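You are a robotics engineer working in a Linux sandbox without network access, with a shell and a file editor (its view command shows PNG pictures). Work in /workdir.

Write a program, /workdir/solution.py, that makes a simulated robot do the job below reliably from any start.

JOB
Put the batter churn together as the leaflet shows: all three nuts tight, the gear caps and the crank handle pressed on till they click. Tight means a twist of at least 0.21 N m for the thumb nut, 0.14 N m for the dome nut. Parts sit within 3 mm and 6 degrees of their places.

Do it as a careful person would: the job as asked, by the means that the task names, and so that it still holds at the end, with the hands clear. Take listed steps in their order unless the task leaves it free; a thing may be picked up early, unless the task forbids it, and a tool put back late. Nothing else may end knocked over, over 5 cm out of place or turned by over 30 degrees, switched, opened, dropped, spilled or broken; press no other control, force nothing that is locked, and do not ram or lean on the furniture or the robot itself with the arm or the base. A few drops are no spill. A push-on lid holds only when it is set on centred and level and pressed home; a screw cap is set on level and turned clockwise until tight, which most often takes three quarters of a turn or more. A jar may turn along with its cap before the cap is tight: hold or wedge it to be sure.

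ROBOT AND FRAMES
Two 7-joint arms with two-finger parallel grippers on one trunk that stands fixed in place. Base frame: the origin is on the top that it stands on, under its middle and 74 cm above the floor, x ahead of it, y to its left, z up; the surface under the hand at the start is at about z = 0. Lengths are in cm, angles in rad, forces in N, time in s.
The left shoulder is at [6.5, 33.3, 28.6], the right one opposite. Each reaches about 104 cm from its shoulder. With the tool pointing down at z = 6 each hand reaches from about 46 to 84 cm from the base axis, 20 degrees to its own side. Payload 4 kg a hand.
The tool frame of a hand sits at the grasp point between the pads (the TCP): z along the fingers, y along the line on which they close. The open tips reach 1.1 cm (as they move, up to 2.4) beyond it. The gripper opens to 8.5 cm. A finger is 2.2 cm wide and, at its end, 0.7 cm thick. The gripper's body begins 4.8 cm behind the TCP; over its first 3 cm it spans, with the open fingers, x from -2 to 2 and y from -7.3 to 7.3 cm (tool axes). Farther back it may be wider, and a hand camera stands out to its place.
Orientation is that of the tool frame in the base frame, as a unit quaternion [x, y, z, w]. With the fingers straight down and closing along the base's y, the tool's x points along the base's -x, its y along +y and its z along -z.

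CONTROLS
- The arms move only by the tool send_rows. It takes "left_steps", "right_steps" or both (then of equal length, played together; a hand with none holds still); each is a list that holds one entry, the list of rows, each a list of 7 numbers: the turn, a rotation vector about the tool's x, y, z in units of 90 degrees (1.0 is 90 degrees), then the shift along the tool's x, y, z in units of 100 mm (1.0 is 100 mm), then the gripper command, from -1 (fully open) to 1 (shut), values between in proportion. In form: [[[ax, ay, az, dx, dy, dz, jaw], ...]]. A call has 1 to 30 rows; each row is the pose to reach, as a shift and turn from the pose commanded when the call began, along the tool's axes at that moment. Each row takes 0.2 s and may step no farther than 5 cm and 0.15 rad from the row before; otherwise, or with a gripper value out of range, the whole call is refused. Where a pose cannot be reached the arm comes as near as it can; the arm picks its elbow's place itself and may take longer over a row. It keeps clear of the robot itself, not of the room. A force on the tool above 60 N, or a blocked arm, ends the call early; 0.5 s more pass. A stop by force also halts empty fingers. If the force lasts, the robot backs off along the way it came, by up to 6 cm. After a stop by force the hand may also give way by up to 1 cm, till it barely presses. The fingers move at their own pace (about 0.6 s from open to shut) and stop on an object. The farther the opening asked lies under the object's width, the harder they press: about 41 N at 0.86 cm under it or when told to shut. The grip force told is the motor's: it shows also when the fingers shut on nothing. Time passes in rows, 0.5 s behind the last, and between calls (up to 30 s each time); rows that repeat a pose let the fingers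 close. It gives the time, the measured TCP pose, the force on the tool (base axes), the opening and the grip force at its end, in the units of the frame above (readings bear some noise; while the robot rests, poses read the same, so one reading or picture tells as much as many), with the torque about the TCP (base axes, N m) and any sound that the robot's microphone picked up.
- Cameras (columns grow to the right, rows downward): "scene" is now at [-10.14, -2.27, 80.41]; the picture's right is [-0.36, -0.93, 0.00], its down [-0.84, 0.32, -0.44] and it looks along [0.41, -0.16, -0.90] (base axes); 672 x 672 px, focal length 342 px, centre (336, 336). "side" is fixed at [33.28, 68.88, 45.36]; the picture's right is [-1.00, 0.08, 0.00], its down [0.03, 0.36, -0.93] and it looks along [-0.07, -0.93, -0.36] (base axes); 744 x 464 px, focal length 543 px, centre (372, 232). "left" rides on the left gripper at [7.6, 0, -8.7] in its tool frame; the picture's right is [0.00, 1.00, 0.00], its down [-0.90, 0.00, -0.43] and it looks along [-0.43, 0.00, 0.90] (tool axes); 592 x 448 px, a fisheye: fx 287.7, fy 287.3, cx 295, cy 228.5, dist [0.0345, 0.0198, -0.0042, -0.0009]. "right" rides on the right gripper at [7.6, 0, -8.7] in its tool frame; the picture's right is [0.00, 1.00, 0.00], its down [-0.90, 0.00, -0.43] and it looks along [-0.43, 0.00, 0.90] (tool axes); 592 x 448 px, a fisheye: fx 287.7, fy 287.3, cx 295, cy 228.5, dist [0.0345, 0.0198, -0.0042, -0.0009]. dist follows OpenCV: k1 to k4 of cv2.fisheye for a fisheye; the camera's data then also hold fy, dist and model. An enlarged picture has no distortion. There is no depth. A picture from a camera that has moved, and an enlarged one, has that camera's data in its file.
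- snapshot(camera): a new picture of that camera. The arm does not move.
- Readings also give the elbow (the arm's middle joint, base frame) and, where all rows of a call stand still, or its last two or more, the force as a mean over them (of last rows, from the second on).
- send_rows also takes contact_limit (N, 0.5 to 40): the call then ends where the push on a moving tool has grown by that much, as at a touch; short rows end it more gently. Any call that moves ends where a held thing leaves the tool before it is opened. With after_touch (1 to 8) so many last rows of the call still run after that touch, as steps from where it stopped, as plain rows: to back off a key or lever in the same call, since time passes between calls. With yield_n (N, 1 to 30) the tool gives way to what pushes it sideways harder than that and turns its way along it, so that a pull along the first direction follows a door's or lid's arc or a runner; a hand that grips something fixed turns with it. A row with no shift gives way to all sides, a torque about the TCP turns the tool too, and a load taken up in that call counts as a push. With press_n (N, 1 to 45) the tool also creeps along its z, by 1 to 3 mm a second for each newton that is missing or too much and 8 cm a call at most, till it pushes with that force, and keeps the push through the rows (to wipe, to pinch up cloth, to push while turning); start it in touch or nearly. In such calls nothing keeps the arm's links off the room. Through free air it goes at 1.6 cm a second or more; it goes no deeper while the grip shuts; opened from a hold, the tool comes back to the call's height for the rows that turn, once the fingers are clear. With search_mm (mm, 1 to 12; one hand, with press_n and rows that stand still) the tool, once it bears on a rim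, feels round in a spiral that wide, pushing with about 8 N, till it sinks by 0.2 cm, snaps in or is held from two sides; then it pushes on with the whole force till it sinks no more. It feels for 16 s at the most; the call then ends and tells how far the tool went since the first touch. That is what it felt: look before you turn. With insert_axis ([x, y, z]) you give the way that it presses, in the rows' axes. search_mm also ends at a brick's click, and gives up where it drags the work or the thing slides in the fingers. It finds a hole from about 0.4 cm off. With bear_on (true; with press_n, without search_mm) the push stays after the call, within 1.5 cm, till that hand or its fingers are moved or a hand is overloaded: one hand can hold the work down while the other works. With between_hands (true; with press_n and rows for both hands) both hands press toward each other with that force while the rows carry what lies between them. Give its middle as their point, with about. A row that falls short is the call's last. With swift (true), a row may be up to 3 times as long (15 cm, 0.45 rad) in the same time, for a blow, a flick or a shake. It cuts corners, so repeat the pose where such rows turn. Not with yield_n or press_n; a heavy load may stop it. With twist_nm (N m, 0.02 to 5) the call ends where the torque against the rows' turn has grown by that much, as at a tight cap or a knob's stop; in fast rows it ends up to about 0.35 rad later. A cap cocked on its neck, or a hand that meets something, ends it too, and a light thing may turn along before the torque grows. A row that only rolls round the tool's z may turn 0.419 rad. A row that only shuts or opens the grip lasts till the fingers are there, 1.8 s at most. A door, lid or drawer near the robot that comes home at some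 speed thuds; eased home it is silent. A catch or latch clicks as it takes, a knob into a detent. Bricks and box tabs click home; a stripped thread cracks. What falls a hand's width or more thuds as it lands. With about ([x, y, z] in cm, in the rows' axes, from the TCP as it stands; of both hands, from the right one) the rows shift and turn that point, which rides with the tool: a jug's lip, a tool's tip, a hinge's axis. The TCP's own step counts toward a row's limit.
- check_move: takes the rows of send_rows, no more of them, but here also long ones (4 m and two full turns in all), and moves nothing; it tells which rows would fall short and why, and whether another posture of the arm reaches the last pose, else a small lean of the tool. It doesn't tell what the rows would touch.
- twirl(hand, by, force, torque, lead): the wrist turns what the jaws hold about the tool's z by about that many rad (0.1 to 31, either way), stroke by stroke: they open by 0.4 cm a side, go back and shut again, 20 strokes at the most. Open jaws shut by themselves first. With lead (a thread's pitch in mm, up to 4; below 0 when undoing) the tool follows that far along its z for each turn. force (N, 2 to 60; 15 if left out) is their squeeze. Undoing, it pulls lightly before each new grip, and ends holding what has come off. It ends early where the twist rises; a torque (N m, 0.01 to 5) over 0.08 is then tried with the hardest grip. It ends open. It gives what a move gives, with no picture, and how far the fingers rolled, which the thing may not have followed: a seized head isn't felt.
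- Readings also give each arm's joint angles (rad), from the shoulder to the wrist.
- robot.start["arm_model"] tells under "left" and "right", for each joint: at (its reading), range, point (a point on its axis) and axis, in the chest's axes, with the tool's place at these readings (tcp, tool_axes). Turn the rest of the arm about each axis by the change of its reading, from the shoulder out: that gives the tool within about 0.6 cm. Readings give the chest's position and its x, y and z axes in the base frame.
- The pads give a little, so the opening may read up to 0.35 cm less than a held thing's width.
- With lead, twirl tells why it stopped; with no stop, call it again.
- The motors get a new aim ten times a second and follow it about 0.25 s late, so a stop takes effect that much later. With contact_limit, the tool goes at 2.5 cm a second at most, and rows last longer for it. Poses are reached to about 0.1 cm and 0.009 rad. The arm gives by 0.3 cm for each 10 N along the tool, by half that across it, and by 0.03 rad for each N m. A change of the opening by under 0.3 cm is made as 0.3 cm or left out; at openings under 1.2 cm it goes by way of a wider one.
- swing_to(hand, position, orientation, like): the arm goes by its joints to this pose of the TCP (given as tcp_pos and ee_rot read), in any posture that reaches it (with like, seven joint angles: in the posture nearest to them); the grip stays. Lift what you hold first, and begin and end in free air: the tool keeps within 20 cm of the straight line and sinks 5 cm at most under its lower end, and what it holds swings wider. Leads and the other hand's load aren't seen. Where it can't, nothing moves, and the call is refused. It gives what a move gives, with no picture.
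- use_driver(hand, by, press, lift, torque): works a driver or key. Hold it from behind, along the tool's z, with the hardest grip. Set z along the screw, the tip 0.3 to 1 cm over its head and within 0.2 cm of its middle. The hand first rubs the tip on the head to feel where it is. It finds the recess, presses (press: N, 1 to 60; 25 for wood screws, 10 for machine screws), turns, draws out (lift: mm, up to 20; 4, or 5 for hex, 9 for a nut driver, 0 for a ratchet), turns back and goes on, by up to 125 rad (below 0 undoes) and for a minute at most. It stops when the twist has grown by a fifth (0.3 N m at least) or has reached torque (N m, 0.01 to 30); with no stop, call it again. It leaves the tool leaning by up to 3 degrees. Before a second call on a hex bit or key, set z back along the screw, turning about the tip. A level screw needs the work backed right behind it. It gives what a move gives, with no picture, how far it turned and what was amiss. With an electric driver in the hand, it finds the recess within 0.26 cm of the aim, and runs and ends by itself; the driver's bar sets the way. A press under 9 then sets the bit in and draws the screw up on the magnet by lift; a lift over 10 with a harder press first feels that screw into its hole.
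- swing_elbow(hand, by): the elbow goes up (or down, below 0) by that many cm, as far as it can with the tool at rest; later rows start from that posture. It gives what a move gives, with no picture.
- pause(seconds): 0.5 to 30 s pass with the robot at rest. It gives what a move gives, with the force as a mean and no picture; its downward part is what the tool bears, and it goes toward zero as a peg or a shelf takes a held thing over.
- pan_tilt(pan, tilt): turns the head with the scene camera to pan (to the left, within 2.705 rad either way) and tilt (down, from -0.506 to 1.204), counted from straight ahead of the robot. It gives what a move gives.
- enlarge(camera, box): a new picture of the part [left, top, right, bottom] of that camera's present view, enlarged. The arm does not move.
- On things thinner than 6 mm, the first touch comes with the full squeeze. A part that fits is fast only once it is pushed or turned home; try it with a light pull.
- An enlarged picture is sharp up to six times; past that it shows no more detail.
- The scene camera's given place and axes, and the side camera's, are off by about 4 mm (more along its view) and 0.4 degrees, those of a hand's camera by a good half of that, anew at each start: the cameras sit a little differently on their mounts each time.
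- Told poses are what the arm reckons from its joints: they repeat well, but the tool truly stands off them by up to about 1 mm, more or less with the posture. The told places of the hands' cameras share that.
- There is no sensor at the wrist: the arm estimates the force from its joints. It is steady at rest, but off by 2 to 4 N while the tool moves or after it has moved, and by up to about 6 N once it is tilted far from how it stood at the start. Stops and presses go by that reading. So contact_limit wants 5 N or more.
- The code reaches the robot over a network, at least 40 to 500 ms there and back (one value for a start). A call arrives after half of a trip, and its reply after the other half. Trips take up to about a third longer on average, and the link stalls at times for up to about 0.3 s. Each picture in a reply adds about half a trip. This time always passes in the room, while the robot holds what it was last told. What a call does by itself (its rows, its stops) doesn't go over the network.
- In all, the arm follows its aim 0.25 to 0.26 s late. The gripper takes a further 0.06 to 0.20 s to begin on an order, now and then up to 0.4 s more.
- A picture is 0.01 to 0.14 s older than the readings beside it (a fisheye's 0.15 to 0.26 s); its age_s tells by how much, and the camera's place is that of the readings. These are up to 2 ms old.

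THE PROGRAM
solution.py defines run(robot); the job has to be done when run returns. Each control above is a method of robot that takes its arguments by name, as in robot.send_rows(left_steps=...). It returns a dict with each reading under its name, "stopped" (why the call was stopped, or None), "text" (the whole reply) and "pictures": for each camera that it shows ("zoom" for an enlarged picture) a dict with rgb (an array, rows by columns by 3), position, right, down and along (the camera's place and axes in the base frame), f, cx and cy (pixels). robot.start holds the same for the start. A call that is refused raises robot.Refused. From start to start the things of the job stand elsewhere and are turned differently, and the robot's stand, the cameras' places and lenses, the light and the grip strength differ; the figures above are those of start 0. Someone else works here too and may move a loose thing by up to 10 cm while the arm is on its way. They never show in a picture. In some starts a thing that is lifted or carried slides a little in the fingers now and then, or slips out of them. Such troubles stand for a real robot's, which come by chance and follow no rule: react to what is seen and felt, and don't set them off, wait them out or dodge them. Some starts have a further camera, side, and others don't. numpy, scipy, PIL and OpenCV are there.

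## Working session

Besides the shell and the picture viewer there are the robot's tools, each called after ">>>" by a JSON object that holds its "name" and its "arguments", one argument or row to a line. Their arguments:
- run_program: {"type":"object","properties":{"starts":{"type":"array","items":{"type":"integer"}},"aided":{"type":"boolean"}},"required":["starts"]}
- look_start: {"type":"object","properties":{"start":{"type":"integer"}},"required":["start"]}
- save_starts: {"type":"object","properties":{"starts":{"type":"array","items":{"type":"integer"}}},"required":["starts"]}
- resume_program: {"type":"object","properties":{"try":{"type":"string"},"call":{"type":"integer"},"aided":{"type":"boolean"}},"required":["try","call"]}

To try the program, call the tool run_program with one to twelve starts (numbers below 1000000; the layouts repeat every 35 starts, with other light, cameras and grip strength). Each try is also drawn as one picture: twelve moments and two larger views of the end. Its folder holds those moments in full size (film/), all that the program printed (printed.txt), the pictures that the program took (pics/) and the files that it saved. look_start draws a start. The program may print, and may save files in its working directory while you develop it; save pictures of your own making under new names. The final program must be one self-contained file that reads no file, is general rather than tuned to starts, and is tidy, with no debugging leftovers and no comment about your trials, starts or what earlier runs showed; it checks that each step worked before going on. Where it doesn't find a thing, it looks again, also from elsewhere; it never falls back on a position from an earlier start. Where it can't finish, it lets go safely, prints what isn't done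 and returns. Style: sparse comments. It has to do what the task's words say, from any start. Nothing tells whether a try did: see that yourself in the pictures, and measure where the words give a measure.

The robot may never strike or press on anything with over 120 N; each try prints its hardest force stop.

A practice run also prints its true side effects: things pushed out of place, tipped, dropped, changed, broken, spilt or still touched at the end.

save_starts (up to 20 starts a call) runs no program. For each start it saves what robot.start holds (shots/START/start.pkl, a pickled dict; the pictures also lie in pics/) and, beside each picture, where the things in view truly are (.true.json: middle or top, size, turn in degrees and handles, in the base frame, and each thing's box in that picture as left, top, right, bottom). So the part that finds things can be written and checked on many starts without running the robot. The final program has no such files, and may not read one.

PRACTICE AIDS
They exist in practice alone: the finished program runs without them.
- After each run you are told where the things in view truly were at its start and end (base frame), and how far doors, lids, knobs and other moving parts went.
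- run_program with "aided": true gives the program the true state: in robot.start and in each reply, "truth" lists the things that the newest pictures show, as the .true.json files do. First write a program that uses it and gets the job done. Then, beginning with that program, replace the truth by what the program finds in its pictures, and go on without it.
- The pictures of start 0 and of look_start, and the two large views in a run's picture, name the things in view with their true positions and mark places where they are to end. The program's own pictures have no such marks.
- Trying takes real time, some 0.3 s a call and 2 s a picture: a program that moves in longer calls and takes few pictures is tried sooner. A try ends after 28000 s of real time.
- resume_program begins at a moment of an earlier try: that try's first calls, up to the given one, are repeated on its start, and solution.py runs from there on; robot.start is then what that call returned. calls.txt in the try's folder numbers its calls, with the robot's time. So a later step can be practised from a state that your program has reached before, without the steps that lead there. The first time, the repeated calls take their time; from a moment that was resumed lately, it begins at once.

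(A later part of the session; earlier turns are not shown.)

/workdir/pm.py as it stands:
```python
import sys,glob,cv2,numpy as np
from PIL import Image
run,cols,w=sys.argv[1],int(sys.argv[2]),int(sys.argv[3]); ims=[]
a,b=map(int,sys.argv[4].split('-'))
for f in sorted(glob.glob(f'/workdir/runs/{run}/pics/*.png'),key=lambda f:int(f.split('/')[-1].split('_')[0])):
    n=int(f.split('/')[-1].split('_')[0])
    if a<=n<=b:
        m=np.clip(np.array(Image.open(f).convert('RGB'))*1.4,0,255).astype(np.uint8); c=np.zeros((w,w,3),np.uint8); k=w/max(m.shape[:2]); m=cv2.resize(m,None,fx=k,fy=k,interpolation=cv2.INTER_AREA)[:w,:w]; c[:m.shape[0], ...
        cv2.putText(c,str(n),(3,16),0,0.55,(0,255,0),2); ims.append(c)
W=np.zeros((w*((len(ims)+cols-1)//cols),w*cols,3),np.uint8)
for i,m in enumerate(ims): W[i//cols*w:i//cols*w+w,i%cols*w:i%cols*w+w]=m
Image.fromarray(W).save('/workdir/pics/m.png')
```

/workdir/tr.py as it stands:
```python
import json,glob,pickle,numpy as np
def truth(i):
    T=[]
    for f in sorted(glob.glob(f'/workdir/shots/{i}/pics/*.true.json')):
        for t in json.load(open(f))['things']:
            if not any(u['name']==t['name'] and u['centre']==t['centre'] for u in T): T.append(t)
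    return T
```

View /workdir/pics/m.png

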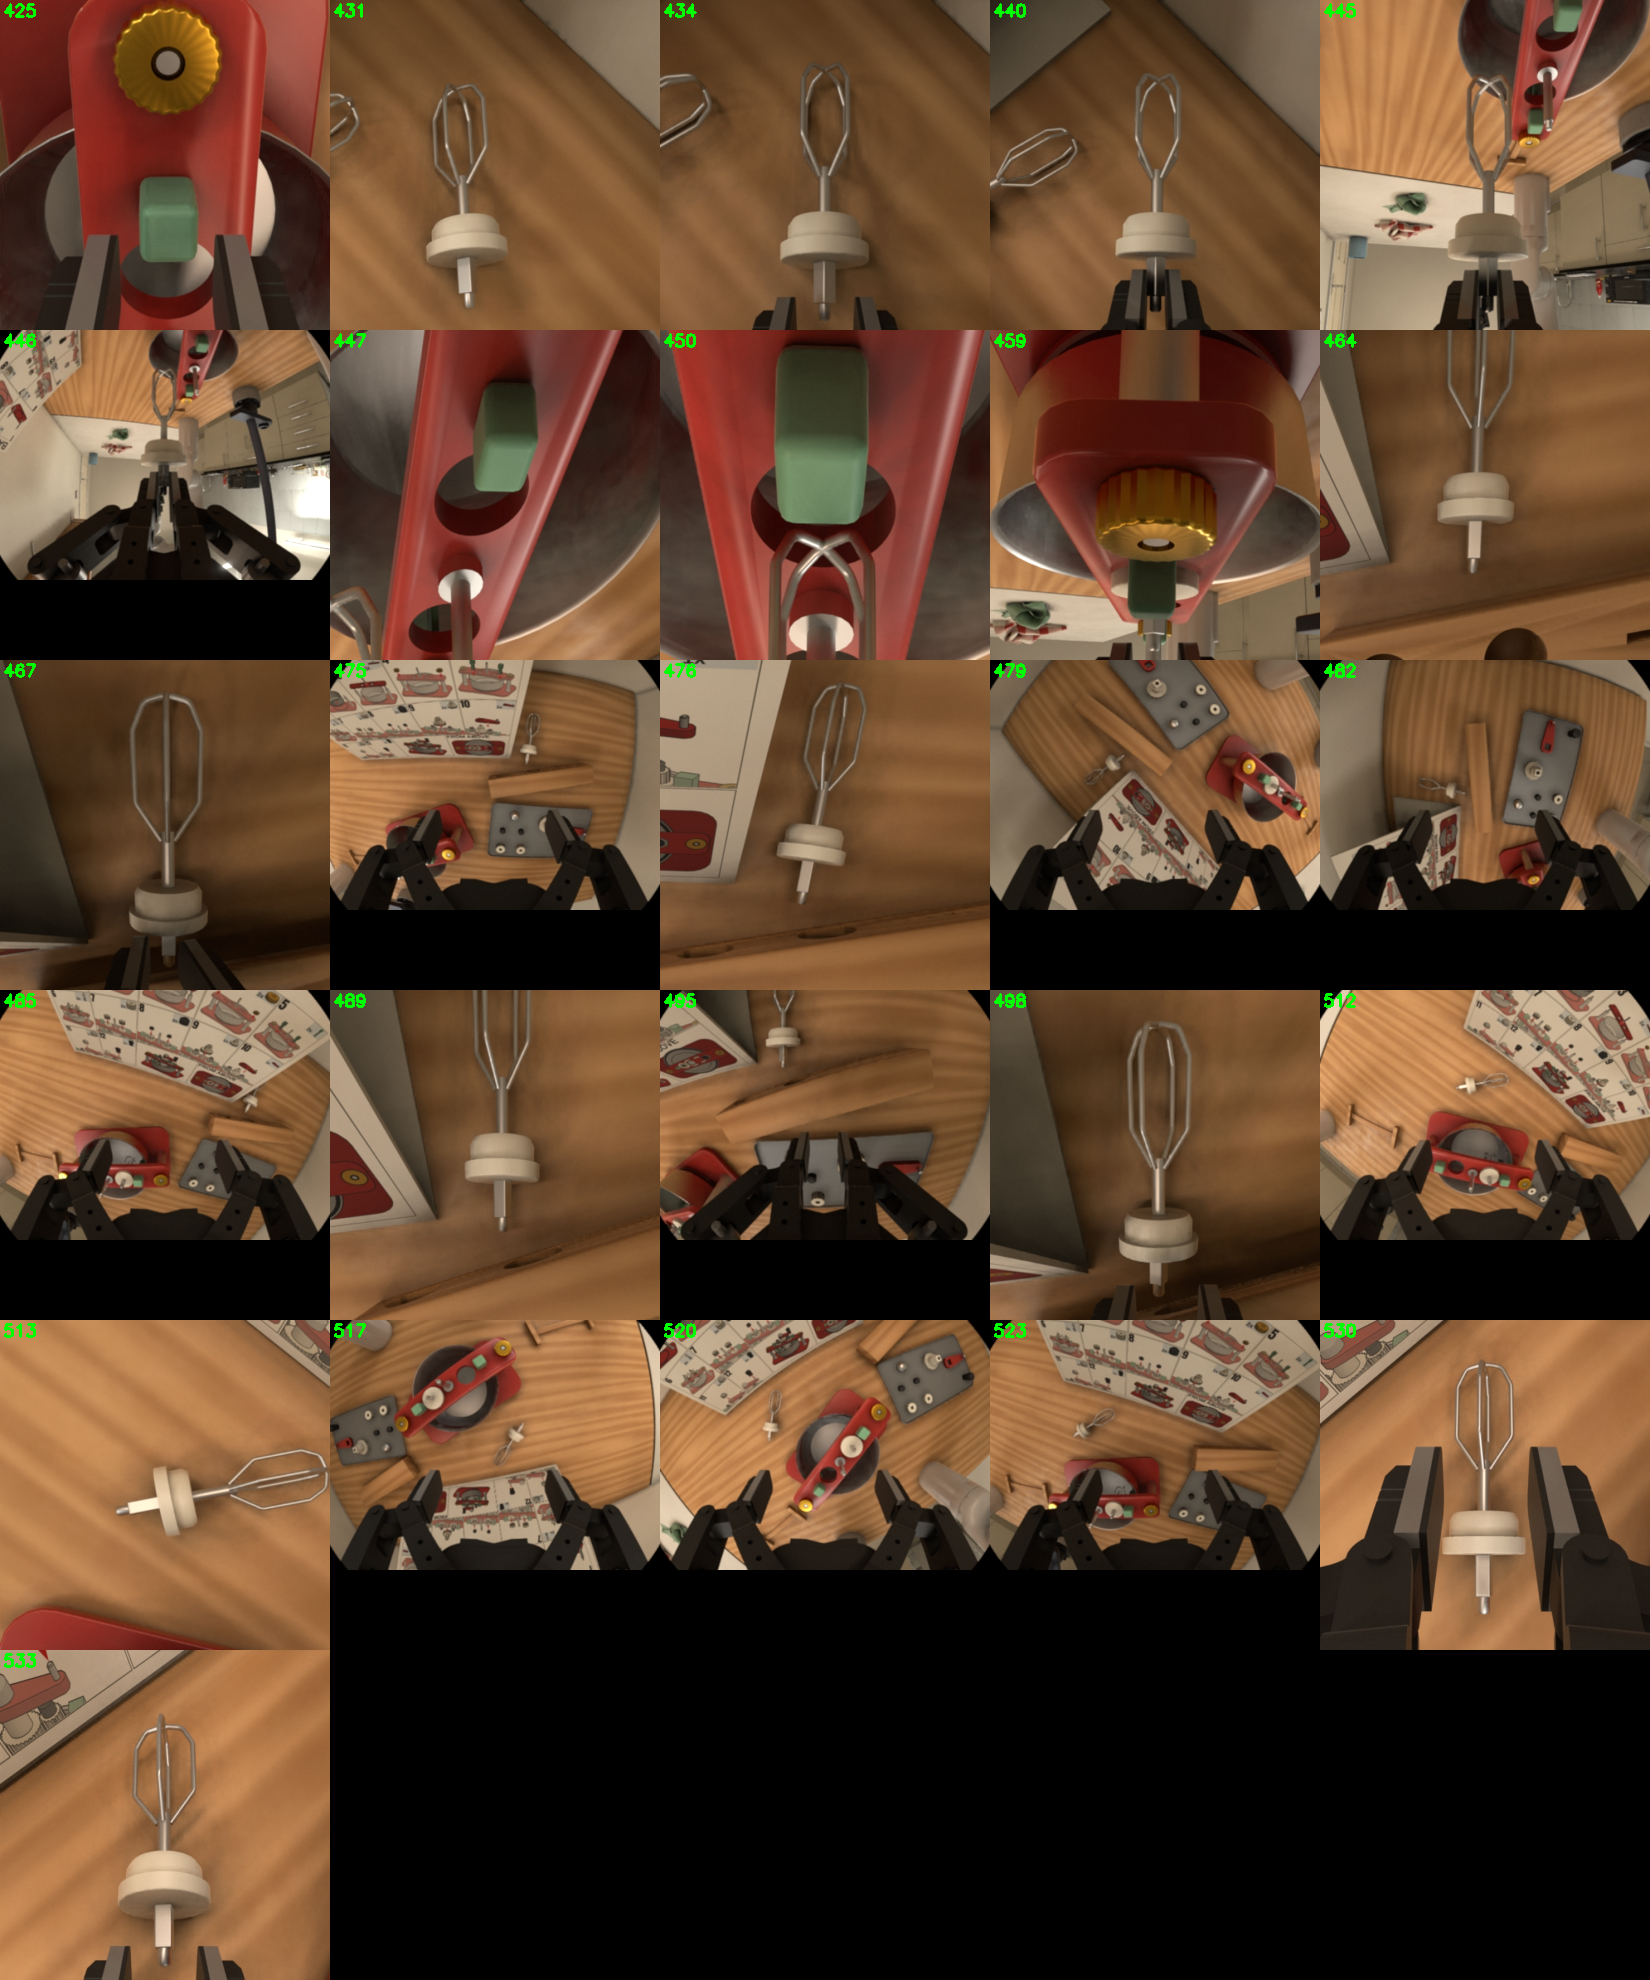

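```bash
cd /workdir; cat src/z_debug.py | sed -n 1,97p; cat src/x_test.py; cat build.sh; grep -n "rack_shape" -A12 src/b_shapes.py | head -40; grep -h -i "rack" runs/03[02]_start*/log.txt | cut -c1-200 | head -30
```

```text
# ======== development harness (not part of the final file)
import pickle, time, traceback, sys
_L = open('log.txt', 'w'); _T0 = time.time()
np.set_printoptions(precision=2, suppress=True, linewidth=200, legacy='1.25')
def dbg(*a): print(*a, file=_L, flush=True)
class _Spy:
    def __init__(s, robot): s.r = robot; s.start = robot.start; s.Refused = robot.Refused; s.n = 0; s.pics = 0
    def __getattr__(s, name):
        def f(**k):
            side = k.get('hand') or k.get('camera') or ('left' if 'left_steps' in k else 'right' if 'right_steps' in k else '')
            opt = {a: b for a, b in k.items() if b != 18 and a not in ('left_steps', 'right_steps', 'hand', 'camera', 'orientation', 'like', 'position', 'box')}
            try: r = getattr(s.r, name)(**k)
            except s.r.Refused as e:
                dbg('   REFUSED', name, side, k.get('position'), e); raise
            s.n += 1
            extra = [l for l in r['text'].split('\n') if not l.startswith(('time_s', 'left_', 'right_', 'chest', 'head', 'left joints', 'right joints', 'truth'))]
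            if name in ('enlarge', 'snapshot'): s.pics += 1; _moves(r); return r
            if name == 'pause' and not extra: return r
            _moves(r)
            h = side or 'left'; st = k.get(h + '_steps')
            dbg(f"   #{s.n} t{r.get('time_s', 0):.0f} {h[0]} {name[:5]}", f"{len(st[0])}r j{st[0][-1][6]:.2f}" if st else '', opt or '', r.get(h + '_tcp_pos'), 'F', r.get(h + '_force'), 'w', r.get(h + '_grip_width'), r.get(h + '_gripper_force'),
                ('J',r.get(h+'_joint angles'),'T',r.get(h+'_ft_torque')) if name=='twirl' or 'twist_nm' in k else '', ('STOP ' + str(r['stopped']).replace('the force on the tool changed by as much as was asked; the commanded pose now lies on the row\'s line, as far along as the tool got','touch').replace('stopped in ','')) if r['stopped'] else '', ' | '.join(e for e in extra if e != r['stopped'] and not e.startswith('stopped')))
            return r
        return f
_seen={}; _W=[]; _held={}; _TF=open('truth.txt','w')
from scipy.optimize import linear_sum_assignment as _lsa
def _moves(r):
    try: _moves_(r)
    except Exception as e: dbg('HARNESS',repr(e))
def _moves_(r):
    T=r.get('truth') or []
    n=_W[0].left.robot.n if _W else 0
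    for name in {t['name'] for t in T}:
        now=[t for t in T if t['name']==name]; old=_seen.setdefault(name,[])
        pairs=list(zip(*_lsa(np.array([[np.linalg.norm(np.subtract(t['centre'],u['centre'])) for u in old] for t in now])))) if old else []
        for i,t in enumerate(now):
            if i not in [a for a,b in pairs]: old.append(dict(t))
        for i,j in pairs:
            t,u=now[i],old[j]; c=np.array(t['centre']); d=np.linalg.norm(c-u['centre'])
            if d>3 and len(old)<2 and name in ('wire beater','bowl wiper','small gear','gear cap','thumb nut'): old.append(dict(t)); continue
            h=next((h for w in _W for h in w.hands if h.load and _TN.get(h.load.kind.name,h.load.kind.name)==name and (np.linalg.norm(h.read('tcp_pos')-u['centre'])<h.load.kind.radius+4.5 or u.get('held')) and u is min(old,key=lambda o:np.linalg.norm(apply(h.pose@h.grip,h.load.kind.middle)-o['centre'])-50*o.get('held',0))),None)
            if h:
                P=frame(r[h.side+'_tcp_pos'],Rotation.from_quat(r[h.side+'_ee_rot']).as_matrix()) if h.side+'_tcp_pos' in r else h.pose; rel=apply(inverse(P),c)
                if u.get('held') and d>0.05 and np.linalg.norm(rel-u['rel'])>0.3: dbg('SLIDE',n,name,u['rel'],'->',rel,'at',c,t['yaw'],t['tilt']); u['rel']=rel
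                if not u.get('held'): u['rel']=rel
                u['held']=True
            elif u.get('held'): u['held']=False; dbg('LEFT',n,name,t['centre'],t['yaw'],t['tilt'])
            if d>0.16 or abs(t['tilt']-u['tilt'])>1 or abs(wrap(t['yaw']-u['yaw'],360))>1 or h:
                if not h and (d>0.16 or abs(t['tilt']-u['tilt'])>1 or abs(wrap(t['yaw']-u['yaw'],360))>1): dbg('TRUTH',n,name,u['centre'],u['yaw'],u['tilt'],'->',t['centre'],t['yaw'],t['tilt'])
                print(n,name,t['centre'],t['yaw'],t['tilt'],file=_TF,flush=True)
                u.update(t)
_WI=Worker.__init__
def _wi(s,robot): _WI(s,robot); _W[:]=[s]
Worker.__init__=_wi
_TN={'foot':'churn foot','bowl':'steel mixing bowl','bridge':'churn bridge','wiper':'bowl wiper','beater':'wire beater'}
def report(scene, T, kind=None):
    if kind is FOOT: return
    for t in scene.loose(kind) if kind else scene.things:
        c=[u for u in T if u['name']==_TN.get(t.kind.name,t.kind.name)]; e=''
        if c:
            u=min(c,key=lambda u:np.linalg.norm(u['centre']-t.middle)); e=f"err {t.middle-u['centre']} tilt {np.degrees(tilt_of(t.pose)):.0f}/{u['tilt']} yaw {np.degrees(yaw_of(t.pose)):.0f}/{u['yaw']}"
        dbg((' FOUND' if kind else ' R') if not c or np.linalg.norm(t.middle-u['centre'])<1.2 or t.kind is LEAFLET else 'TRUTH-MISS',t.kind.name,t.middle.round(1),round(t.score,2),e)
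    if not kind: dbg('walls',scene.walls)
_pick=[]
_V=View.__init__
def _vi(s,picture,tool,mount,opening,arms=None):
    _V(s,picture,tool,mount,opening,arms); s.raw=(picture,tool,mount,opening); s.n=len(_pick); _pick.append(1)
    if _KEEP:
        import os; os.makedirs('v',exist_ok=True)
        p=dict(picture); p['rgb']=cv2.imencode('.jpg',picture['rgb'],[1,95])[1]; pickle.dump((p,tool,mount,opening,arms and arms.solids),open(f'v/{s.n}.pkl','wb'))
View.__init__=_vi
_KEEP=True
_run = run
def run(robot):
    spy = _Spy(robot)
    global _START
    _START = robot.start
    try: _run(spy)
    except Exception:
        dbg(''.join(l for l in traceback.format_exc().splitlines(True)[-9:] if '^^' not in l)); print(traceback.format_exc().splitlines()[-1])
    for w in _W: checkpoint(w,'end')
    dbg('real', round(time.time() - _T0), 'cpu', round(time.process_time()), 'calls', spy.n, 'pics', spy.pics)
_KINDS={k.name:k for k in LARGE+SMALL+(RACK,LEAFLET)}
def checkpoint(w,name):
    if name=='calib' and _seen: report(w.scene,[u for v in _seen.values() for u in v])
    r=w.left.robot; dbg('CHECKPOINT',name,'call',r.n,'real',round(time.time()-_T0))
    pickle.dump(([(t.kind.name,t.pose,t.score,t.fitted) for t in w.scene.things],w.scene.right_wall,[(h.mount,h.jaw) for h in w.hands],{k:v for k,v in w.left.readings.items() if k not in('pictures',)},_START,w.scene.clutter),open(f'ck_{name}.pkl','wb'))
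def restore(robot,cls,path):
    things,wall,hands,readings,start,*rest=pickle.load(open('/workdir/runs/'+path,'rb'))
    global _START
    _START=start; robot.start={**start,**readings,**{k:v for k,v in robot.start.items() if k!='pictures'}}
    w=cls(robot); w.scene.right_wall=wall
    if rest: w.scene.clutter=rest[0]
    for n,p,s,f in things: t=Thing(_KINDS[n],p,s); t.fitted=f; w.scene.things.append(t)
    for h,(m,j) in zip(w.hands,hands): h.mount,h.jaw=m,j
    return w
def run(robot):
    w=restore(robot,Assembler,'032_start179/ck_smallgear1.pkl')
    bridge=w.scene.one(BRIDGE)
    b=[t for t in w.scene.all(BEATER) if t.pose[0,3]<26][0]
    b.seat=Seat(bridge, shift(np.sign(apply(inverse(bridge.pose),b.pose[:3,3])[0])*BEATER_X), 8.85, [(0, 0, 0, 3.2)])
    h=w.left; h.jaw=1.0; h.load=w.scene.loose(SMALL_GEAR)[0]; h.span=2.35; h.grip=twist(np.array([-0.178, -0.025, 2.77, -0.874, 2.874, -0.059]))
    g=w.put(SMALL_GEAR, b, shift(z=GEAR_Z), 2.45, [(0, 0, 1.2, 2.8)])
    w.put(CAP, g.seat.host, shift(z=CAP_Z), 0.65, [(0, 0, 0.3, 1.8)], clicks=True)
    w.withdraw()
cd /workdir; cat src/[a-i]_*.py "$@" src/z_debug.py > solution.py; python -c "import ast;ast.parse(open('solution.py').read())"
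318:def rack_shape():
319-    shape = Shape(0.3).slab(oblong(12, 2.75), 0, 4.0) + Shape(1.0).rim(oblong(12, 2.75), 4.0)
320-    for x in (-9.4, -2.2):
321-        shape.circle(1.6, 4.0, (x, 0), tones=(LIGHT, LIGHT), hole=True)
322-    return shape
323-
324-
325-def leaflet_shape(with_front=True):
326-    corners = np.array([(0, 21.2, 0.1), (0, -21.2, 0.1), (15.4, -21.2, 26.9), (15.4, 21.2, 26.9)])
327-    shape, face = Shape(0.6), unit(np.array([-26.8, 0, 15.4]))
328-    shape.solid(np.r_[corners, corners[2:] + 3 * X, corners[:2] + LEAFLET_DEPTH * X])
329-    edges = [(corners[1], corners[1:3].mean(0)), (corners[::3].mean(0), corners[0])] + [corners[:2]] * with_front
330-    for a, b in edges:
 R rack [ 44.3 -49.5   2. ] 0.73 
track 72 0.83 173 [-0.45 -0.16 -0.18 -0.   -0.   -0.  ]
track 90 0.76 266 [-0.13 -1.28  0.21  0.    0.    0.07]
track 102 0.65 387 [ 0.38 -0.29 -0.32  0.   -0.    0.04]
track 106 0.69 390 [-0.48  0.53 -0.44  0.01 -0.   -0.07]
track 114 0.67 375 [ 0.43 -0.04 -0.22  0.    0.    0.05]
track 118 0.65 368 [ 0.15 -0.14 -0.12  0.01  0.   -0.08]
track 126 0.66 348 [-0.21  0.55 -0.01  0.01 -0.    0.09]
track 134 0.63 470 [ 0.05 -0.32 -0.3   0.01 -0.   -0.07]
track 142 0.69 368 [ 2.01  0.49 -0.08  0.01 -0.01 -0.18]
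track 154 0.66 271 [-3.68 -0.94 -0.04  0.    0.    0.04]
track 162 0.57 210 [ 1.45 -0.17 -0.21  0.   -0.    0.11]
track 171 0.6 310 [ 0.2   0.43 -0.34  0.    0.    0.09]
track 180 0.55 366 [-0.68 -0.65 -0.07  0.    0.   -0.08]
track 187 0.6 276 [ 0.83  0.39 -0.05  0.    0.01 -0.03]
track 190 0.61 370 [-0.14  0.26 -0.13  0.   -0.   -0.04]
track 193 0.59 237 [-0.38  1.8  -0.21  0.01  0.   -0.11]
track 200 0.6 388 [ 0.46 -1.46 -0.18  0.01  0.    0.15]
track 210 0.57 287 [-0.35 -0.4   0.1   0.01  0.    0.01]
track 219 0.56 274 [ 0.32  0.3  -0.37  0.01 -0.    0.06]
track 223 0.6 292 [-0.24  0.43 -0.19  0.    0.   -0.06]
track 231 0.57 327 [ 0.58 -0.13 -0.13  0.    0.   -0.03]
track 235 0.57 365 [-0.2  -0.28 -0.06  0.   -0.    0.05]
 R rack [ 44.7 -23.9   2. ] 0.54 
track 48 0.8 130 [ 0.64 -0.09 -0.07  0.   -0.    0.02]
track 66 0.77 242 [-0.52  0.61  0.21 -0.01 -0.   -0.03]
track 78 0.62 336 [-0.29  0.22  0.3  -0.01 -0.01  0.07]
track 82 0.64 344 [-0.06 -0.04  0.06 -0.01  0.    0.01]
track 90 0.69 461 [ 1.43 -0.52 -0.37 -0.01  0.   -0.09]
track 94 0.73 490 [-1.35  0.18 -0.45 -0.01  0.    0.07]
```

```bash
cd /workdir; python pm.py 034_start29 4 420 9-66
```

```text
(no output)
```

View /workdir/pics/m.png

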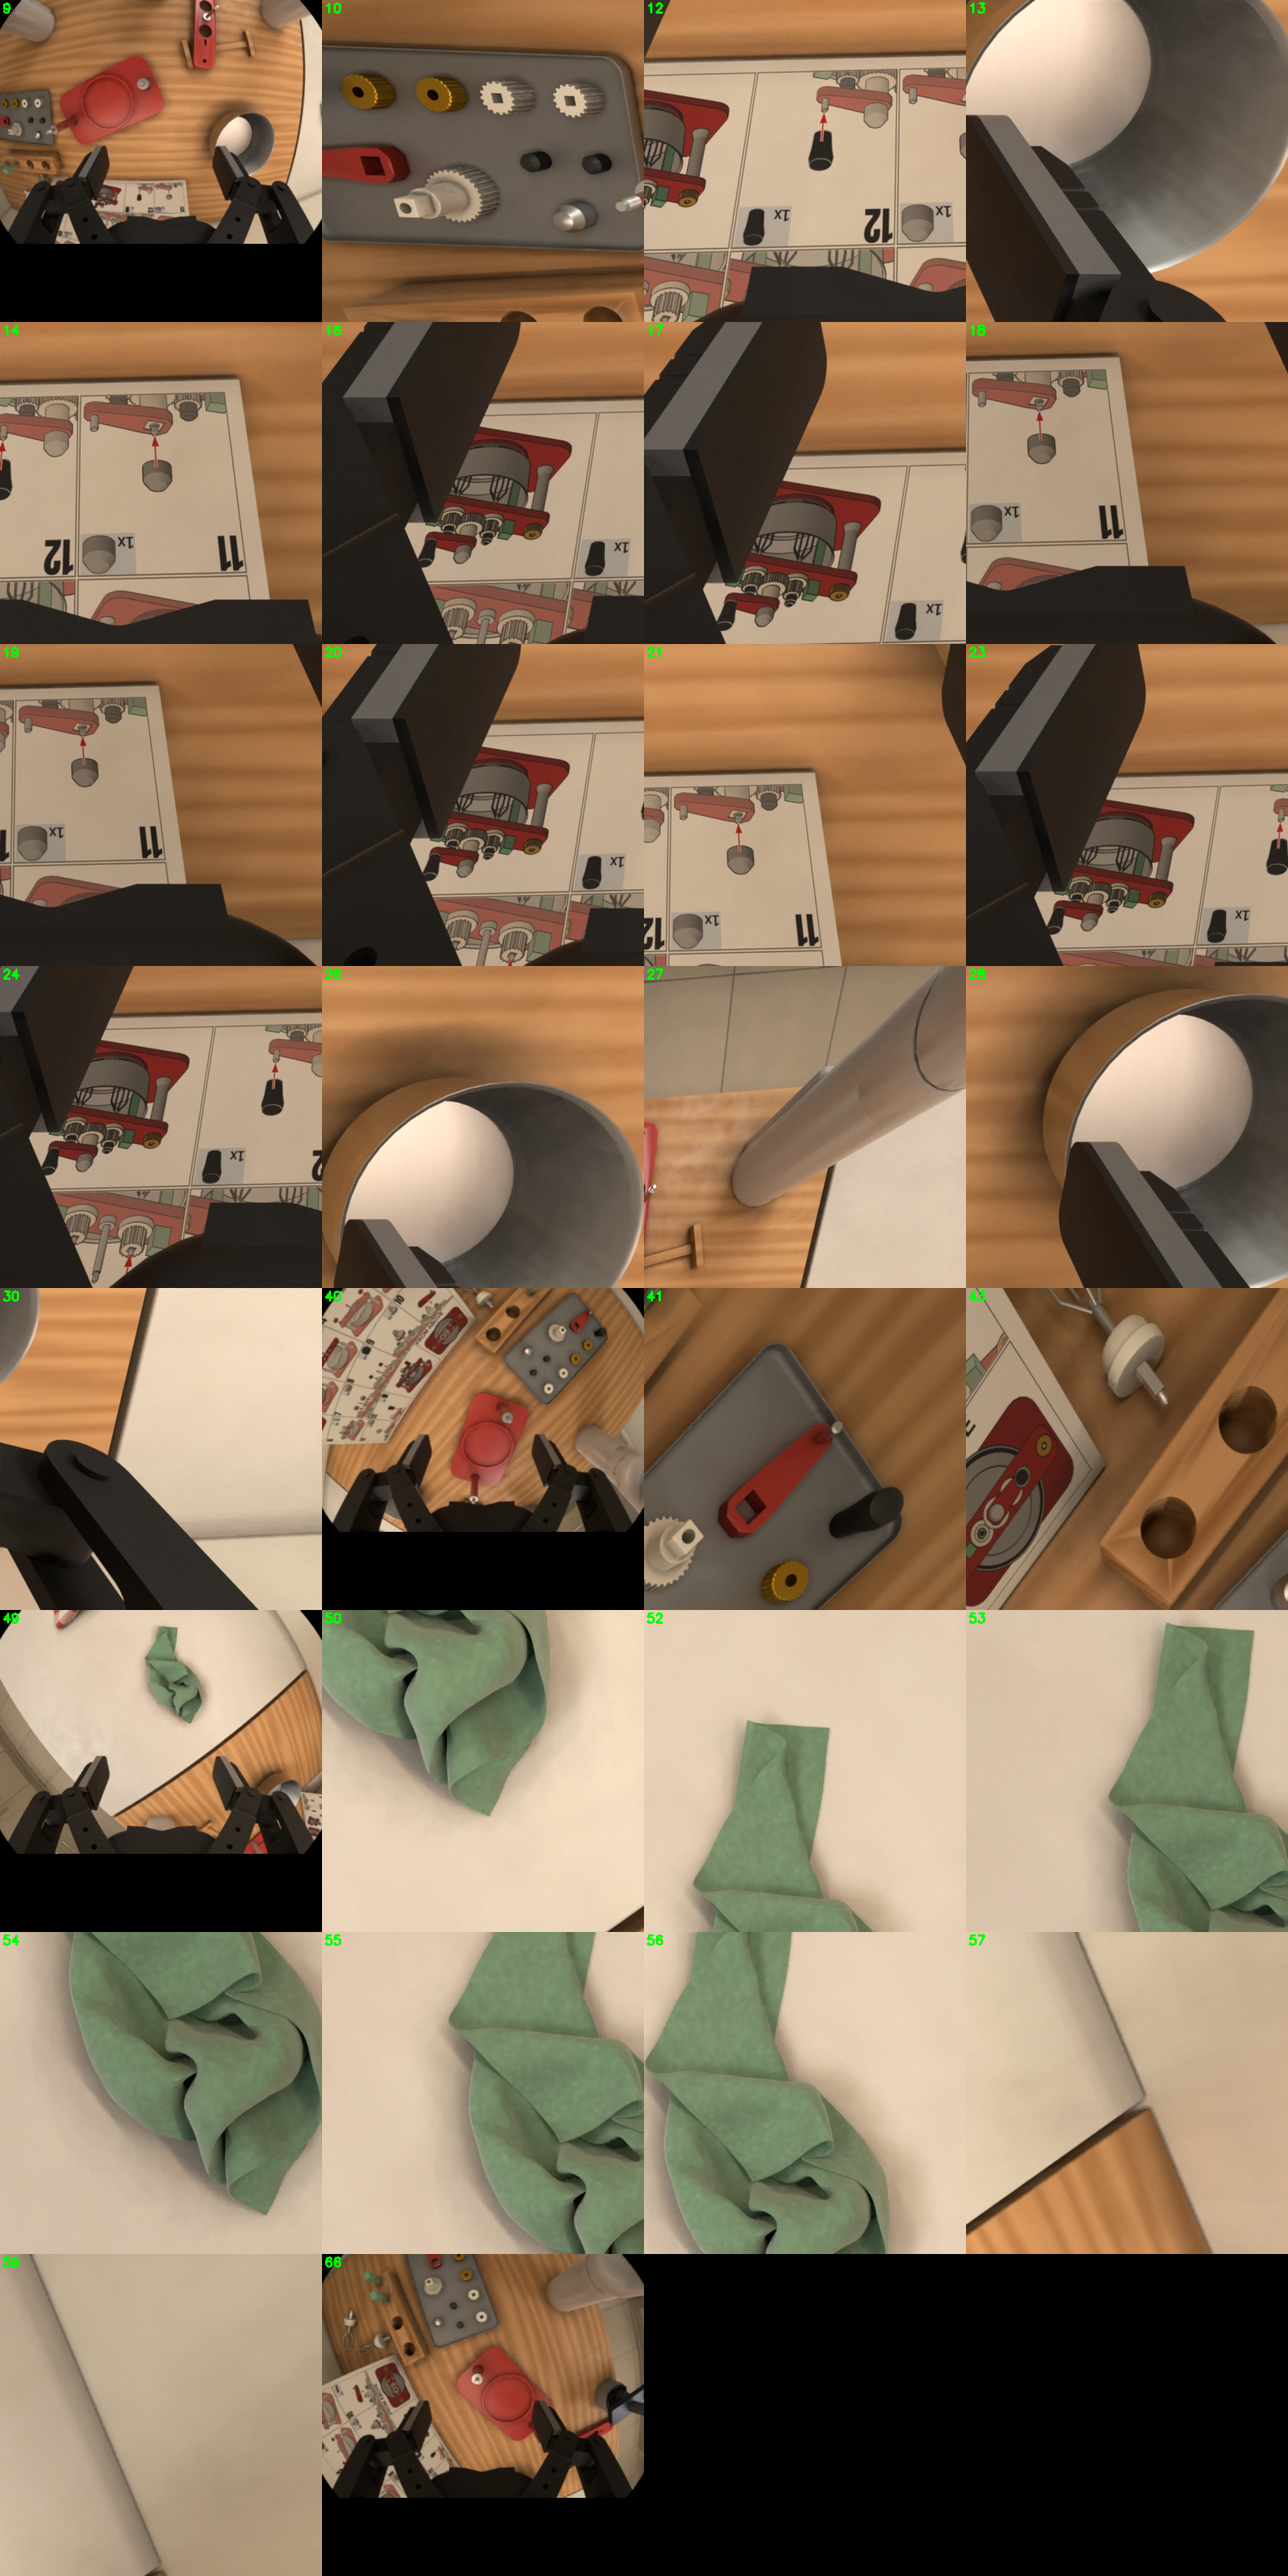

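```bash
cd /workdir; for d in runs/02[5-9]_start* runs/03[02]_start*; do [ -f $d/log.txt ] && grep -q "CHECKPOINT calib" $d/log.txt && echo "$(basename $d) L$(( ${d##*start} % 35 )) $(grep -h ' R rack' $d/log.txt | head -1) | $(grep -h ' R wiper' $d/log.txt | cut -c9-32 | tr '\n' ' ') v$(grep -c '^vantage' $d/log.txt)"; done; cat g9.py; cat lib.py | head -60
```

```text
025_start36 L1  R rack [ 42.  -15.7   2. ] 0.68  |  [ 41.8 -19.8   5.2] 0.7  [ 41.5 -25.3   5.1] 0.7  v50
025_start37 L2  R rack [ 44.8 -24.3   2. ] 0.76  |  [ 45.7 -28.1   5.3] 0.6  [ 47.4 -34.    5.2] 0.7  v50
025_start39 L4  R rack [ 45.2 -32.9   2. ] 0.73  |  [ 45.1 -28.4   5.3] 0.7  [ 45.5 -35.1   5. ] 0.7  v12
025_start41 L6  R rack [ 39.5 -23.6   2. ] 0.74  |  [ 40.2 -27.6   5.1] 0.6  [ 41.1 -33.    5.2] 0.6  v30
025_start42 L7  R rack [ 46.3 -21.2   2. ] 0.78  |  [ 46.1 -31.    5.3] 0.6  [ 46.3 -25.5   5.1] 0.6  v13
025_start45 L10  R rack [ 43.3 -54.5   2. ] 0.6  |  [ 45.1 -64.    5.1] 0.6  [ 43.9 -58.5   5.3] 0.6  v47
025_start47 L12  R rack [ 46.4 -19.5   2. ] 0.73  |  [ 46.6 -23.9   5.1] 0.7  [ 46.6 -29.5   5.1] 0.7  v15
025_start48 L13  R rack [ 45.8 -17.1   2. ] 0.71  |  [ 45.4 -27.1   5.1] 0.7  [ 45.6 -21.5   5.4] 0.6  v46
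025_start50 L15  R rack [ 47.2 -37.4   2. ] 0.63  |  [ 47.7 -41.5   5.1] 0.6  [ 48.4 -46.7   5.1] 0.5  v15
025_start53 L18  R rack [ 46.3 -50.4   2. ] 0.74  |  [ 46.3 -54.6   5.1] 0.5  [ 46.1 -60.1   5.1] 0.6  v61
026_start70 L0  R rack [ 44.4 -49.9   2. ] 0.63  |  [ 44.7 -59.6   5.1] 0.5  [ 44.5 -54.1   5.2] 0.4  v8
026_start73 L3  R rack [ 46.7 -49.8   2. ] 0.69  |  [ 46.2 -53.9   5.3] 0.5  [ 46.2 -59.4   5.3] 0.5  v14
026_start74 L4  R rack [ 45.3 -24.8   2. ] 0.71  |  [ 45.3 -34.6   5.3] 0.8  [ 45.2 -29.4   5.2] 0.5  v6
026_start75 L5  R rack [ 42.4 -50.5   1.9] 0.65  |  [ 41.9 -54.7   5.2] 0.5  [ 41.6 -60.1   5.1] 0.7  v10
026_start78 L8  R rack [ 41.5 -14.6   2. ] 0.73  |  [ 42.1 -24.1   5.2] 0.5  [ 41.8 -18.4   5.2] 0.5  v3
026_start79 L9  R rack [ 39.9 -50.9   2. ] 0.79  |  [ 43.  -60.1   5.3] 0.6  v9
026_start81 L11  R rack [ 39.8 -10.2   2. ] 0.74  |  [ 41.1 -19.7   5.3] 0.6  [ 40.4 -14.    5.3] 0.6  v40
026_start83 L13  R rack [ 45.2 -16.9   2. ] 0.71  |  [ 45.1 -21.2   5.2] 0.5  [ 44.9 -26.4   5.2] 0.5  v7
026_start86 L16  R rack [ 45.4 -45.4   2. ] 0.75  |  [ 45.4 -49.7   5.3] 0.6  [ 45.4 -55.2   5.3] 0.5  v7
026_start87 L17  R rack [ 44.  -23.5   2. ] 0.6  |  [ 43.6 -33.8   5.4] 0.7  [ 44.3 -28.4   5.2] 0.6  v5
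026_start89 L19  R rack [ 46.7 -49.9   2. ] 0.75  |  [ 46.6 -54.1   5.3] 0.6  [ 46.6 -59.6   5.3] 0.7  v13
027_start36 L1  R rack [ 41.9 -15.7   2. ] 0.67  |  [ 41.7 -19.6   5.3] 0.6  [ 41.4 -25.    5.3] 0.6  v24
027_start37 L2  R rack [ 44.8 -24.3   2. ] 0.75  |  [ 46.2 -28.5   5.2] 0.5  [ 47.5 -34.    5.2] 0.6  v21
027_start41 L6  R rack [ 39.5 -23.6   2. ] 0.75  |  [ 40.3 -27.5   5.3] 0.6  [ 41.2 -32.9   5.3] 0.7  v15
027_start45 L10  R rack [ 43.3 -54.5   2. ] 0.58  |  [ 44.  -58.6   5.2] 0.5  [ 44.8 -63.5   5.2] 0.5  v23
027_start48 L13  R rack [ 45.8 -17.1   2. ] 0.71  |  [ 45.6 -21.5   5.3] 0.5  [ 44.9 -26.9   5.4] 0.7  v17
027_start53 L18  R rack [ 46.3 -50.4   2. ] 0.72  |  [ 45.7 -54.7   5.2] 0.5  [ 45.6 -60.2   5.2] 0.5  v69
027_start73 L3  R rack [ 46.8 -49.9   2. ] 0.71  |  [ 46.8 -59.7   5.2] 0.4  [ 46.7 -54.1   5.2] 0.5  v21
027_start74 L4  R rack [ 44.8 -24.7   2. ] 0.6  |  [ 45.2 -34.5   5.4] 0.8  [ 45.2 -29.4   5.2] 0.5  v16
027_start79 L9  R rack [ 40.  -51.3   2. ] 0.72  |  [ 41.2 -55.1   5.3] 0.6  [ 42.8 -60.3   5.2] 0.6  v44
027_start81 L11  R rack [ 39.8 -10.1   2. ] 0.74  |  [ 41.1 -19.6   5.3] 0.6  [ 40.4 -14.    5.3] 0.6  v17
027_start84 L14  R rack [ 43.9 -22.    2. ] 0.54  |  [ 43.2 -31.9   5.3] 0.7  [ 43.7 -26.4   5.3] 0.5  v50
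027_start89 L19  R rack [ 46.7 -49.8   2. ] 0.85  |  [ 46.6 -59.5   5.4] 0.8  [ 46.6 -54.    5.3] 0.8  v13
029_start106 L1  R rack [ 41.7 -15.6   2. ] 0.69  |  [ 41.5 -19.5   5.3] 0.6  [ 41.1 -24.9   5.3] 0.6  v7
029_start107 L2  R rack [ 45.2 -24.    2. ] 0.65  |  [ 46.9 -33.5   5.2] 0.5  [ 45.9 -27.9   5.3] 0.6  v10
029_start108 L3  R rack [ 46.4 -49.7   2. ] 0.65  |  [ 46.4 -59.4   5.1] 0.5  [ 46.4 -53.9   5.2] 0.4  v8
029_start112 L7  R rack [ 46.6 -21.    2. ] 0.78  |  [ 46.2 -25.3   5.2] 0.5  [ 46.1 -30.7   5.2] 0.5  v9
029_start120 L15  R rack [ 47.3 -37.3   2. ] 0.7  |  [ 47.9 -41.4   5.3] 0.7  [ 48.5 -46.9   5.4] 0.6  v8
029_start30 L30  R rack [ 45.3 -18.6   2. ] 0.68  |  [ 45.  -22.8   5.2] 0.5  [ 44.6 -28.4   5.2] 0.5  v7
029_start31 L31  R rack [ 39.7 -18.3   2. ] 0.74  |  [ 40.3 -22.3   5.3] 0.6  [ 41.  -27.7   5.3] 0.6  v8
029_start32 L32  R rack [ 41.9 -17.7   2. ] 0.71  |  [ 41.7 -21.5   5.3] 0.6  [ 41.5 -27.    5.3] 0.6  v4
029_start33 L33  R rack [ 40.2 -51.4   2. ] 0.76  |  [ 40.  -56.    5.2] 0.5  [ 39.5 -61.6   5.3] 0.6  v12
029_start34 L34  R rack [ 36.  -30.7   2. ] 0.77  |  [ 36.  -34.6   5.3] 0.5  [ 36.  -40.1   5.3] 0.6  v2
030_start140 L0  R rack [ 44.3 -49.5   2. ] 0.73  |  [ 44.5 -59.4   5.4] 0.8  [ 44.4 -53.8   5.4] 0.8  v6
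030_start142 L2  R rack [ 44.7 -23.9   2. ] 0.54  |  [ 45.7 -28.1   5.2] 0.7  [ 46.9 -33.4   5.2] 0.7  v3
030_start145 L5  R rack [ 42.  -50.4   2. ] 0.74  |  [ 41.5 -60.1   5.3] 0.5  [ 41.8 -54.6   5.2] 0.6  v13
030_start148 L8  R rack [ 41.5 -14.5   2. ] 0.66  |  [ 42.1 -24.    5.2] 0.8  [ 41.7 -18.5   5.2] 0.7  v6
030_start156 L16  R rack [ 45.4 -45.3   2. ] 0.74  |  [ 45.2 -49.5   5.3] 0.8  [ 45.3 -54.9   5.4] 0.7  v6
030_start157 L17  R rack [ 44.3 -24.1   2. ] 0.73  |  [ 43.9 -28.1   5.3] 0.8  [ 43.3 -33.6   5.3] 0.7  v55
030_start65 L30  R rack [ 44.8 -18.5   2. ] 0.68  |  [ 44.4 -28.2   5.2] 0.6  [ 44.8 -22.7   5.1] 0.7  v5
030_start67 L32  R rack [ 41.9 -17.8   2. ] 0.71  |  [ 41.7 -21.9   5.3] 0.8  [ 41.5 -27.4   5.3] 0.8  v4
030_start68 L33  R rack [ 40.3 -51.7   2. ] 0.64  |  [ 39.4 -61.3   5.3] 0.7  [ 39.9 -55.8   5.2] 0.6  v3
030_start69 L34  R rack [ 35.9 -31.1   2. ] 0.79  |  [ 35.9 -40.9   5.4] 0.7  [ 35.9 -35.3   5.4] 0.6  v4
032_start176 L1  R rack [ 42.2 -16.1   2. ] 0.75  |  [ 42.  -20.2   5.5] 0.8  [ 41.7 -25.8   5.5] 0.8  v5
032_start179 L4  R rack [ 44.7 -24.6   2. ] 0.55  |  [ 44.8 -34.5   5.3] 0.8  [ 45.3 -29.5   5.1] 0.6  v9
032_start181 L6  R rack [ 39.6 -23.6   2. ] 0.74  |  [ 40.4 -27.6   5.2] 0.6  [ 41.3 -32.9   5.2] 0.7  v7
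032_start182 L7  R rack [ 46.4 -21.3   2. ] 0.75  |  [ 46.4 -25.6   5.4] 0.5  [ 46.3 -31.1   5.3] 0.6  v6
032_start184 L9  R rack [ 40.  -51.7   2. ] 0.77  |  [ 42.9 -61.1   5.6] 0.9  [ 41.3 -55.9   5.4] 0.8  v5
032_start185 L10  R rack [ 43.4 -54.    2. ] 0.57  |  [ 44.1 -58.2   5.2] 0.8  [ 45.1 -63.6   5.4] 0.8  v8
032_start187 L12  R rack [ 46.6 -19.9   2. ] 0.72  |  [ 46.6 -24.2   5.3] 0.5  [ 46.6 -29.7   5.2] 0.6  v7
032_start188 L13  R rack [ 45.6 -16.7   2. ] 0.75  |  [ 45.3 -21.1   5.5] 0.6  [ 45.  -26.6   5.5] 0.7  v5
032_start193 L18  R rack [ 45.9 -50.3   2. ] 0.6  |  [ 45.9 -54.5   5.2] 0.6  [ 45.8 -60.    5.4] 0.6  v6
032_start194 L19  R rack [ 46.5 -49.7   2. ] 0.76  |  [ 46.4 -59.5   5.2] 0.7  [ 46.5 -53.9   5.2] 0.7  v7
exec(open('g7.py').read().split("if __name__")[0])
import re
def case(run,n):
    L=open(f'runs/{run}/log.txt').read().split('\n'); i=next(i for i,l in enumerate(L) if l.startswith(f'held {n} '))
    head=next(l for l in L[i::-1] if l.startswith('=====')); name,side=re.match(r'===== (?:stage )?(.*) (left|right)',head).groups()
    kind={k.name:k for k in SMALL+LARGE}[name]; v=vs(run,side,range(n,min(n+len(kind.spots),10000))) if kind is BRIDGE else vs(run,side,[n])
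    v=[x for x in v if np.allclose(x.tool,v[0].tool,atol=0.02)]
    op=float(re.search(r' w (\S+)',next(l for l in L[i::-1] if ' w ' in l and l.startswith('   #')))[1])
    h=H(kind,v,twist(np.array(eval(L[i].split('grip ')[1]))),op); h.span=kind.hold[0]
    return h
if __name__=='__main__':
    ims=[]
    for run,n in (('025_start50',228),('025_start39',106),('025_start39',114),('025_start53',96)):
        h=case(run,n); k=h.load.kind; ims.append(crop(h.v[-1],k.shape,h.pose@h.grip,min(k.radius,5.5)+0.4,380))
    save(ims,4)
import glob,pickle,json
from PIL import Image
for _f in sorted(glob.glob('/workdir/src/[a-i]_*.py')): exec(compile(open(_f).read(),_f,'exec'))
np.set_printoptions(precision=2,suppress=True,linewidth=170)
from tr import truth
def views_of(run):
    return [(s,View(p,T,MOUNT,8.5),q) for s,p,T,q in pickle.load(open(run+'/survey.pkl','rb'))]
def draw(view,shape,pose,im=None,col=(0,255,255),gain=1.3):
    im=np.clip(view.rgb*gain,0,255).astype(np.uint8) if im is None else im
    for u in view.sight(shape,pose)[1]: cv2.circle(im,(int(u[0]*16),int(u[1]*16)),14,col,-1,cv2.LINE_AA,4)
    return im
def save(ims,cols,w=None,name='m'):
    ims=[cv2.resize(m,(w,int(m.shape[0]*w/m.shape[1])),interpolation=cv2.INTER_AREA) if w else m for m in ims]
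    h=max(m.shape[0] for m in ims); w=max(m.shape[1] for m in ims); W=np.zeros((h*((len(ims)+cols-1)//cols),w*cols,3),np.uint8)
    for i,m in enumerate(ims): W[i//cols*h:i//cols*h+m.shape[0],i%cols*w:i%cols*w+m.shape[1]]=m
    Image.fromarray(W).save(f'/workdir/pics/{name}.png')
def dbg(*a): pass
def V(run,n):
    p,tool,mount,opening,arms=pickle.load(open(f'/workdir/runs/{run}/v/{n}.pkl','rb')); p['rgb']=cv2.imdecode(p['rgb'],1)
    a=Shape(); a.solids=arms or []
    return View(p,tool,mount,opening,a)
def allV(run): 
    import os
    return {n:V(run,n) for n in range(2,len(os.listdir(f'/workdir/runs/{run}/v')))}
def crop(view,shape,pose,r,size=300,gain=1.4,cover=None,at=None):
    c=apply(pose,(shape.cloud.min(0)+shape.cloud.max(0))/2) if at is None else at; u=view.project(c[None])[0]; k=size/2/(r*view.scale(c))
    im=cv2.warpAffine(np.clip(view.rgb*gain,0,255).astype(np.uint8),np.array([[k,0,size/2-k*u[0]],[0,k,size/2-k*u[1]]]),(size,size),flags=cv2.INTER_CUBIC)
    for p in (view.sight(shape,pose,cover)[1]-u)*k+size/2: cv2.circle(im,(int(p[0]*16),int(p[1]*16)),14,(0,255,255),-1,cv2.LINE_AA,4)
    return im
class _R:
    Refused=Exception
def offline(path):
    things,wall,hands,readings,start,*rest=pickle.load(open('/workdir/runs/'+path,'rb'))
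    r=_R(); r.start={**start,**readings}; w=globals().get('Assembler',Handler)(r); w.scene.right_wall=wall
    K={k.name:k for k in LARGE+SMALL+(RACK,LEAFLET)}
    if rest: w.scene.clutter=rest[0]
    for n,p,s,f in things: t=Thing(K[n],p,s); t.fitted=f; w.scene.things.append(t)
    for h,(m,j) in zip(w.hands,hands): h.mount,h.jaw=m,j
    return w
```

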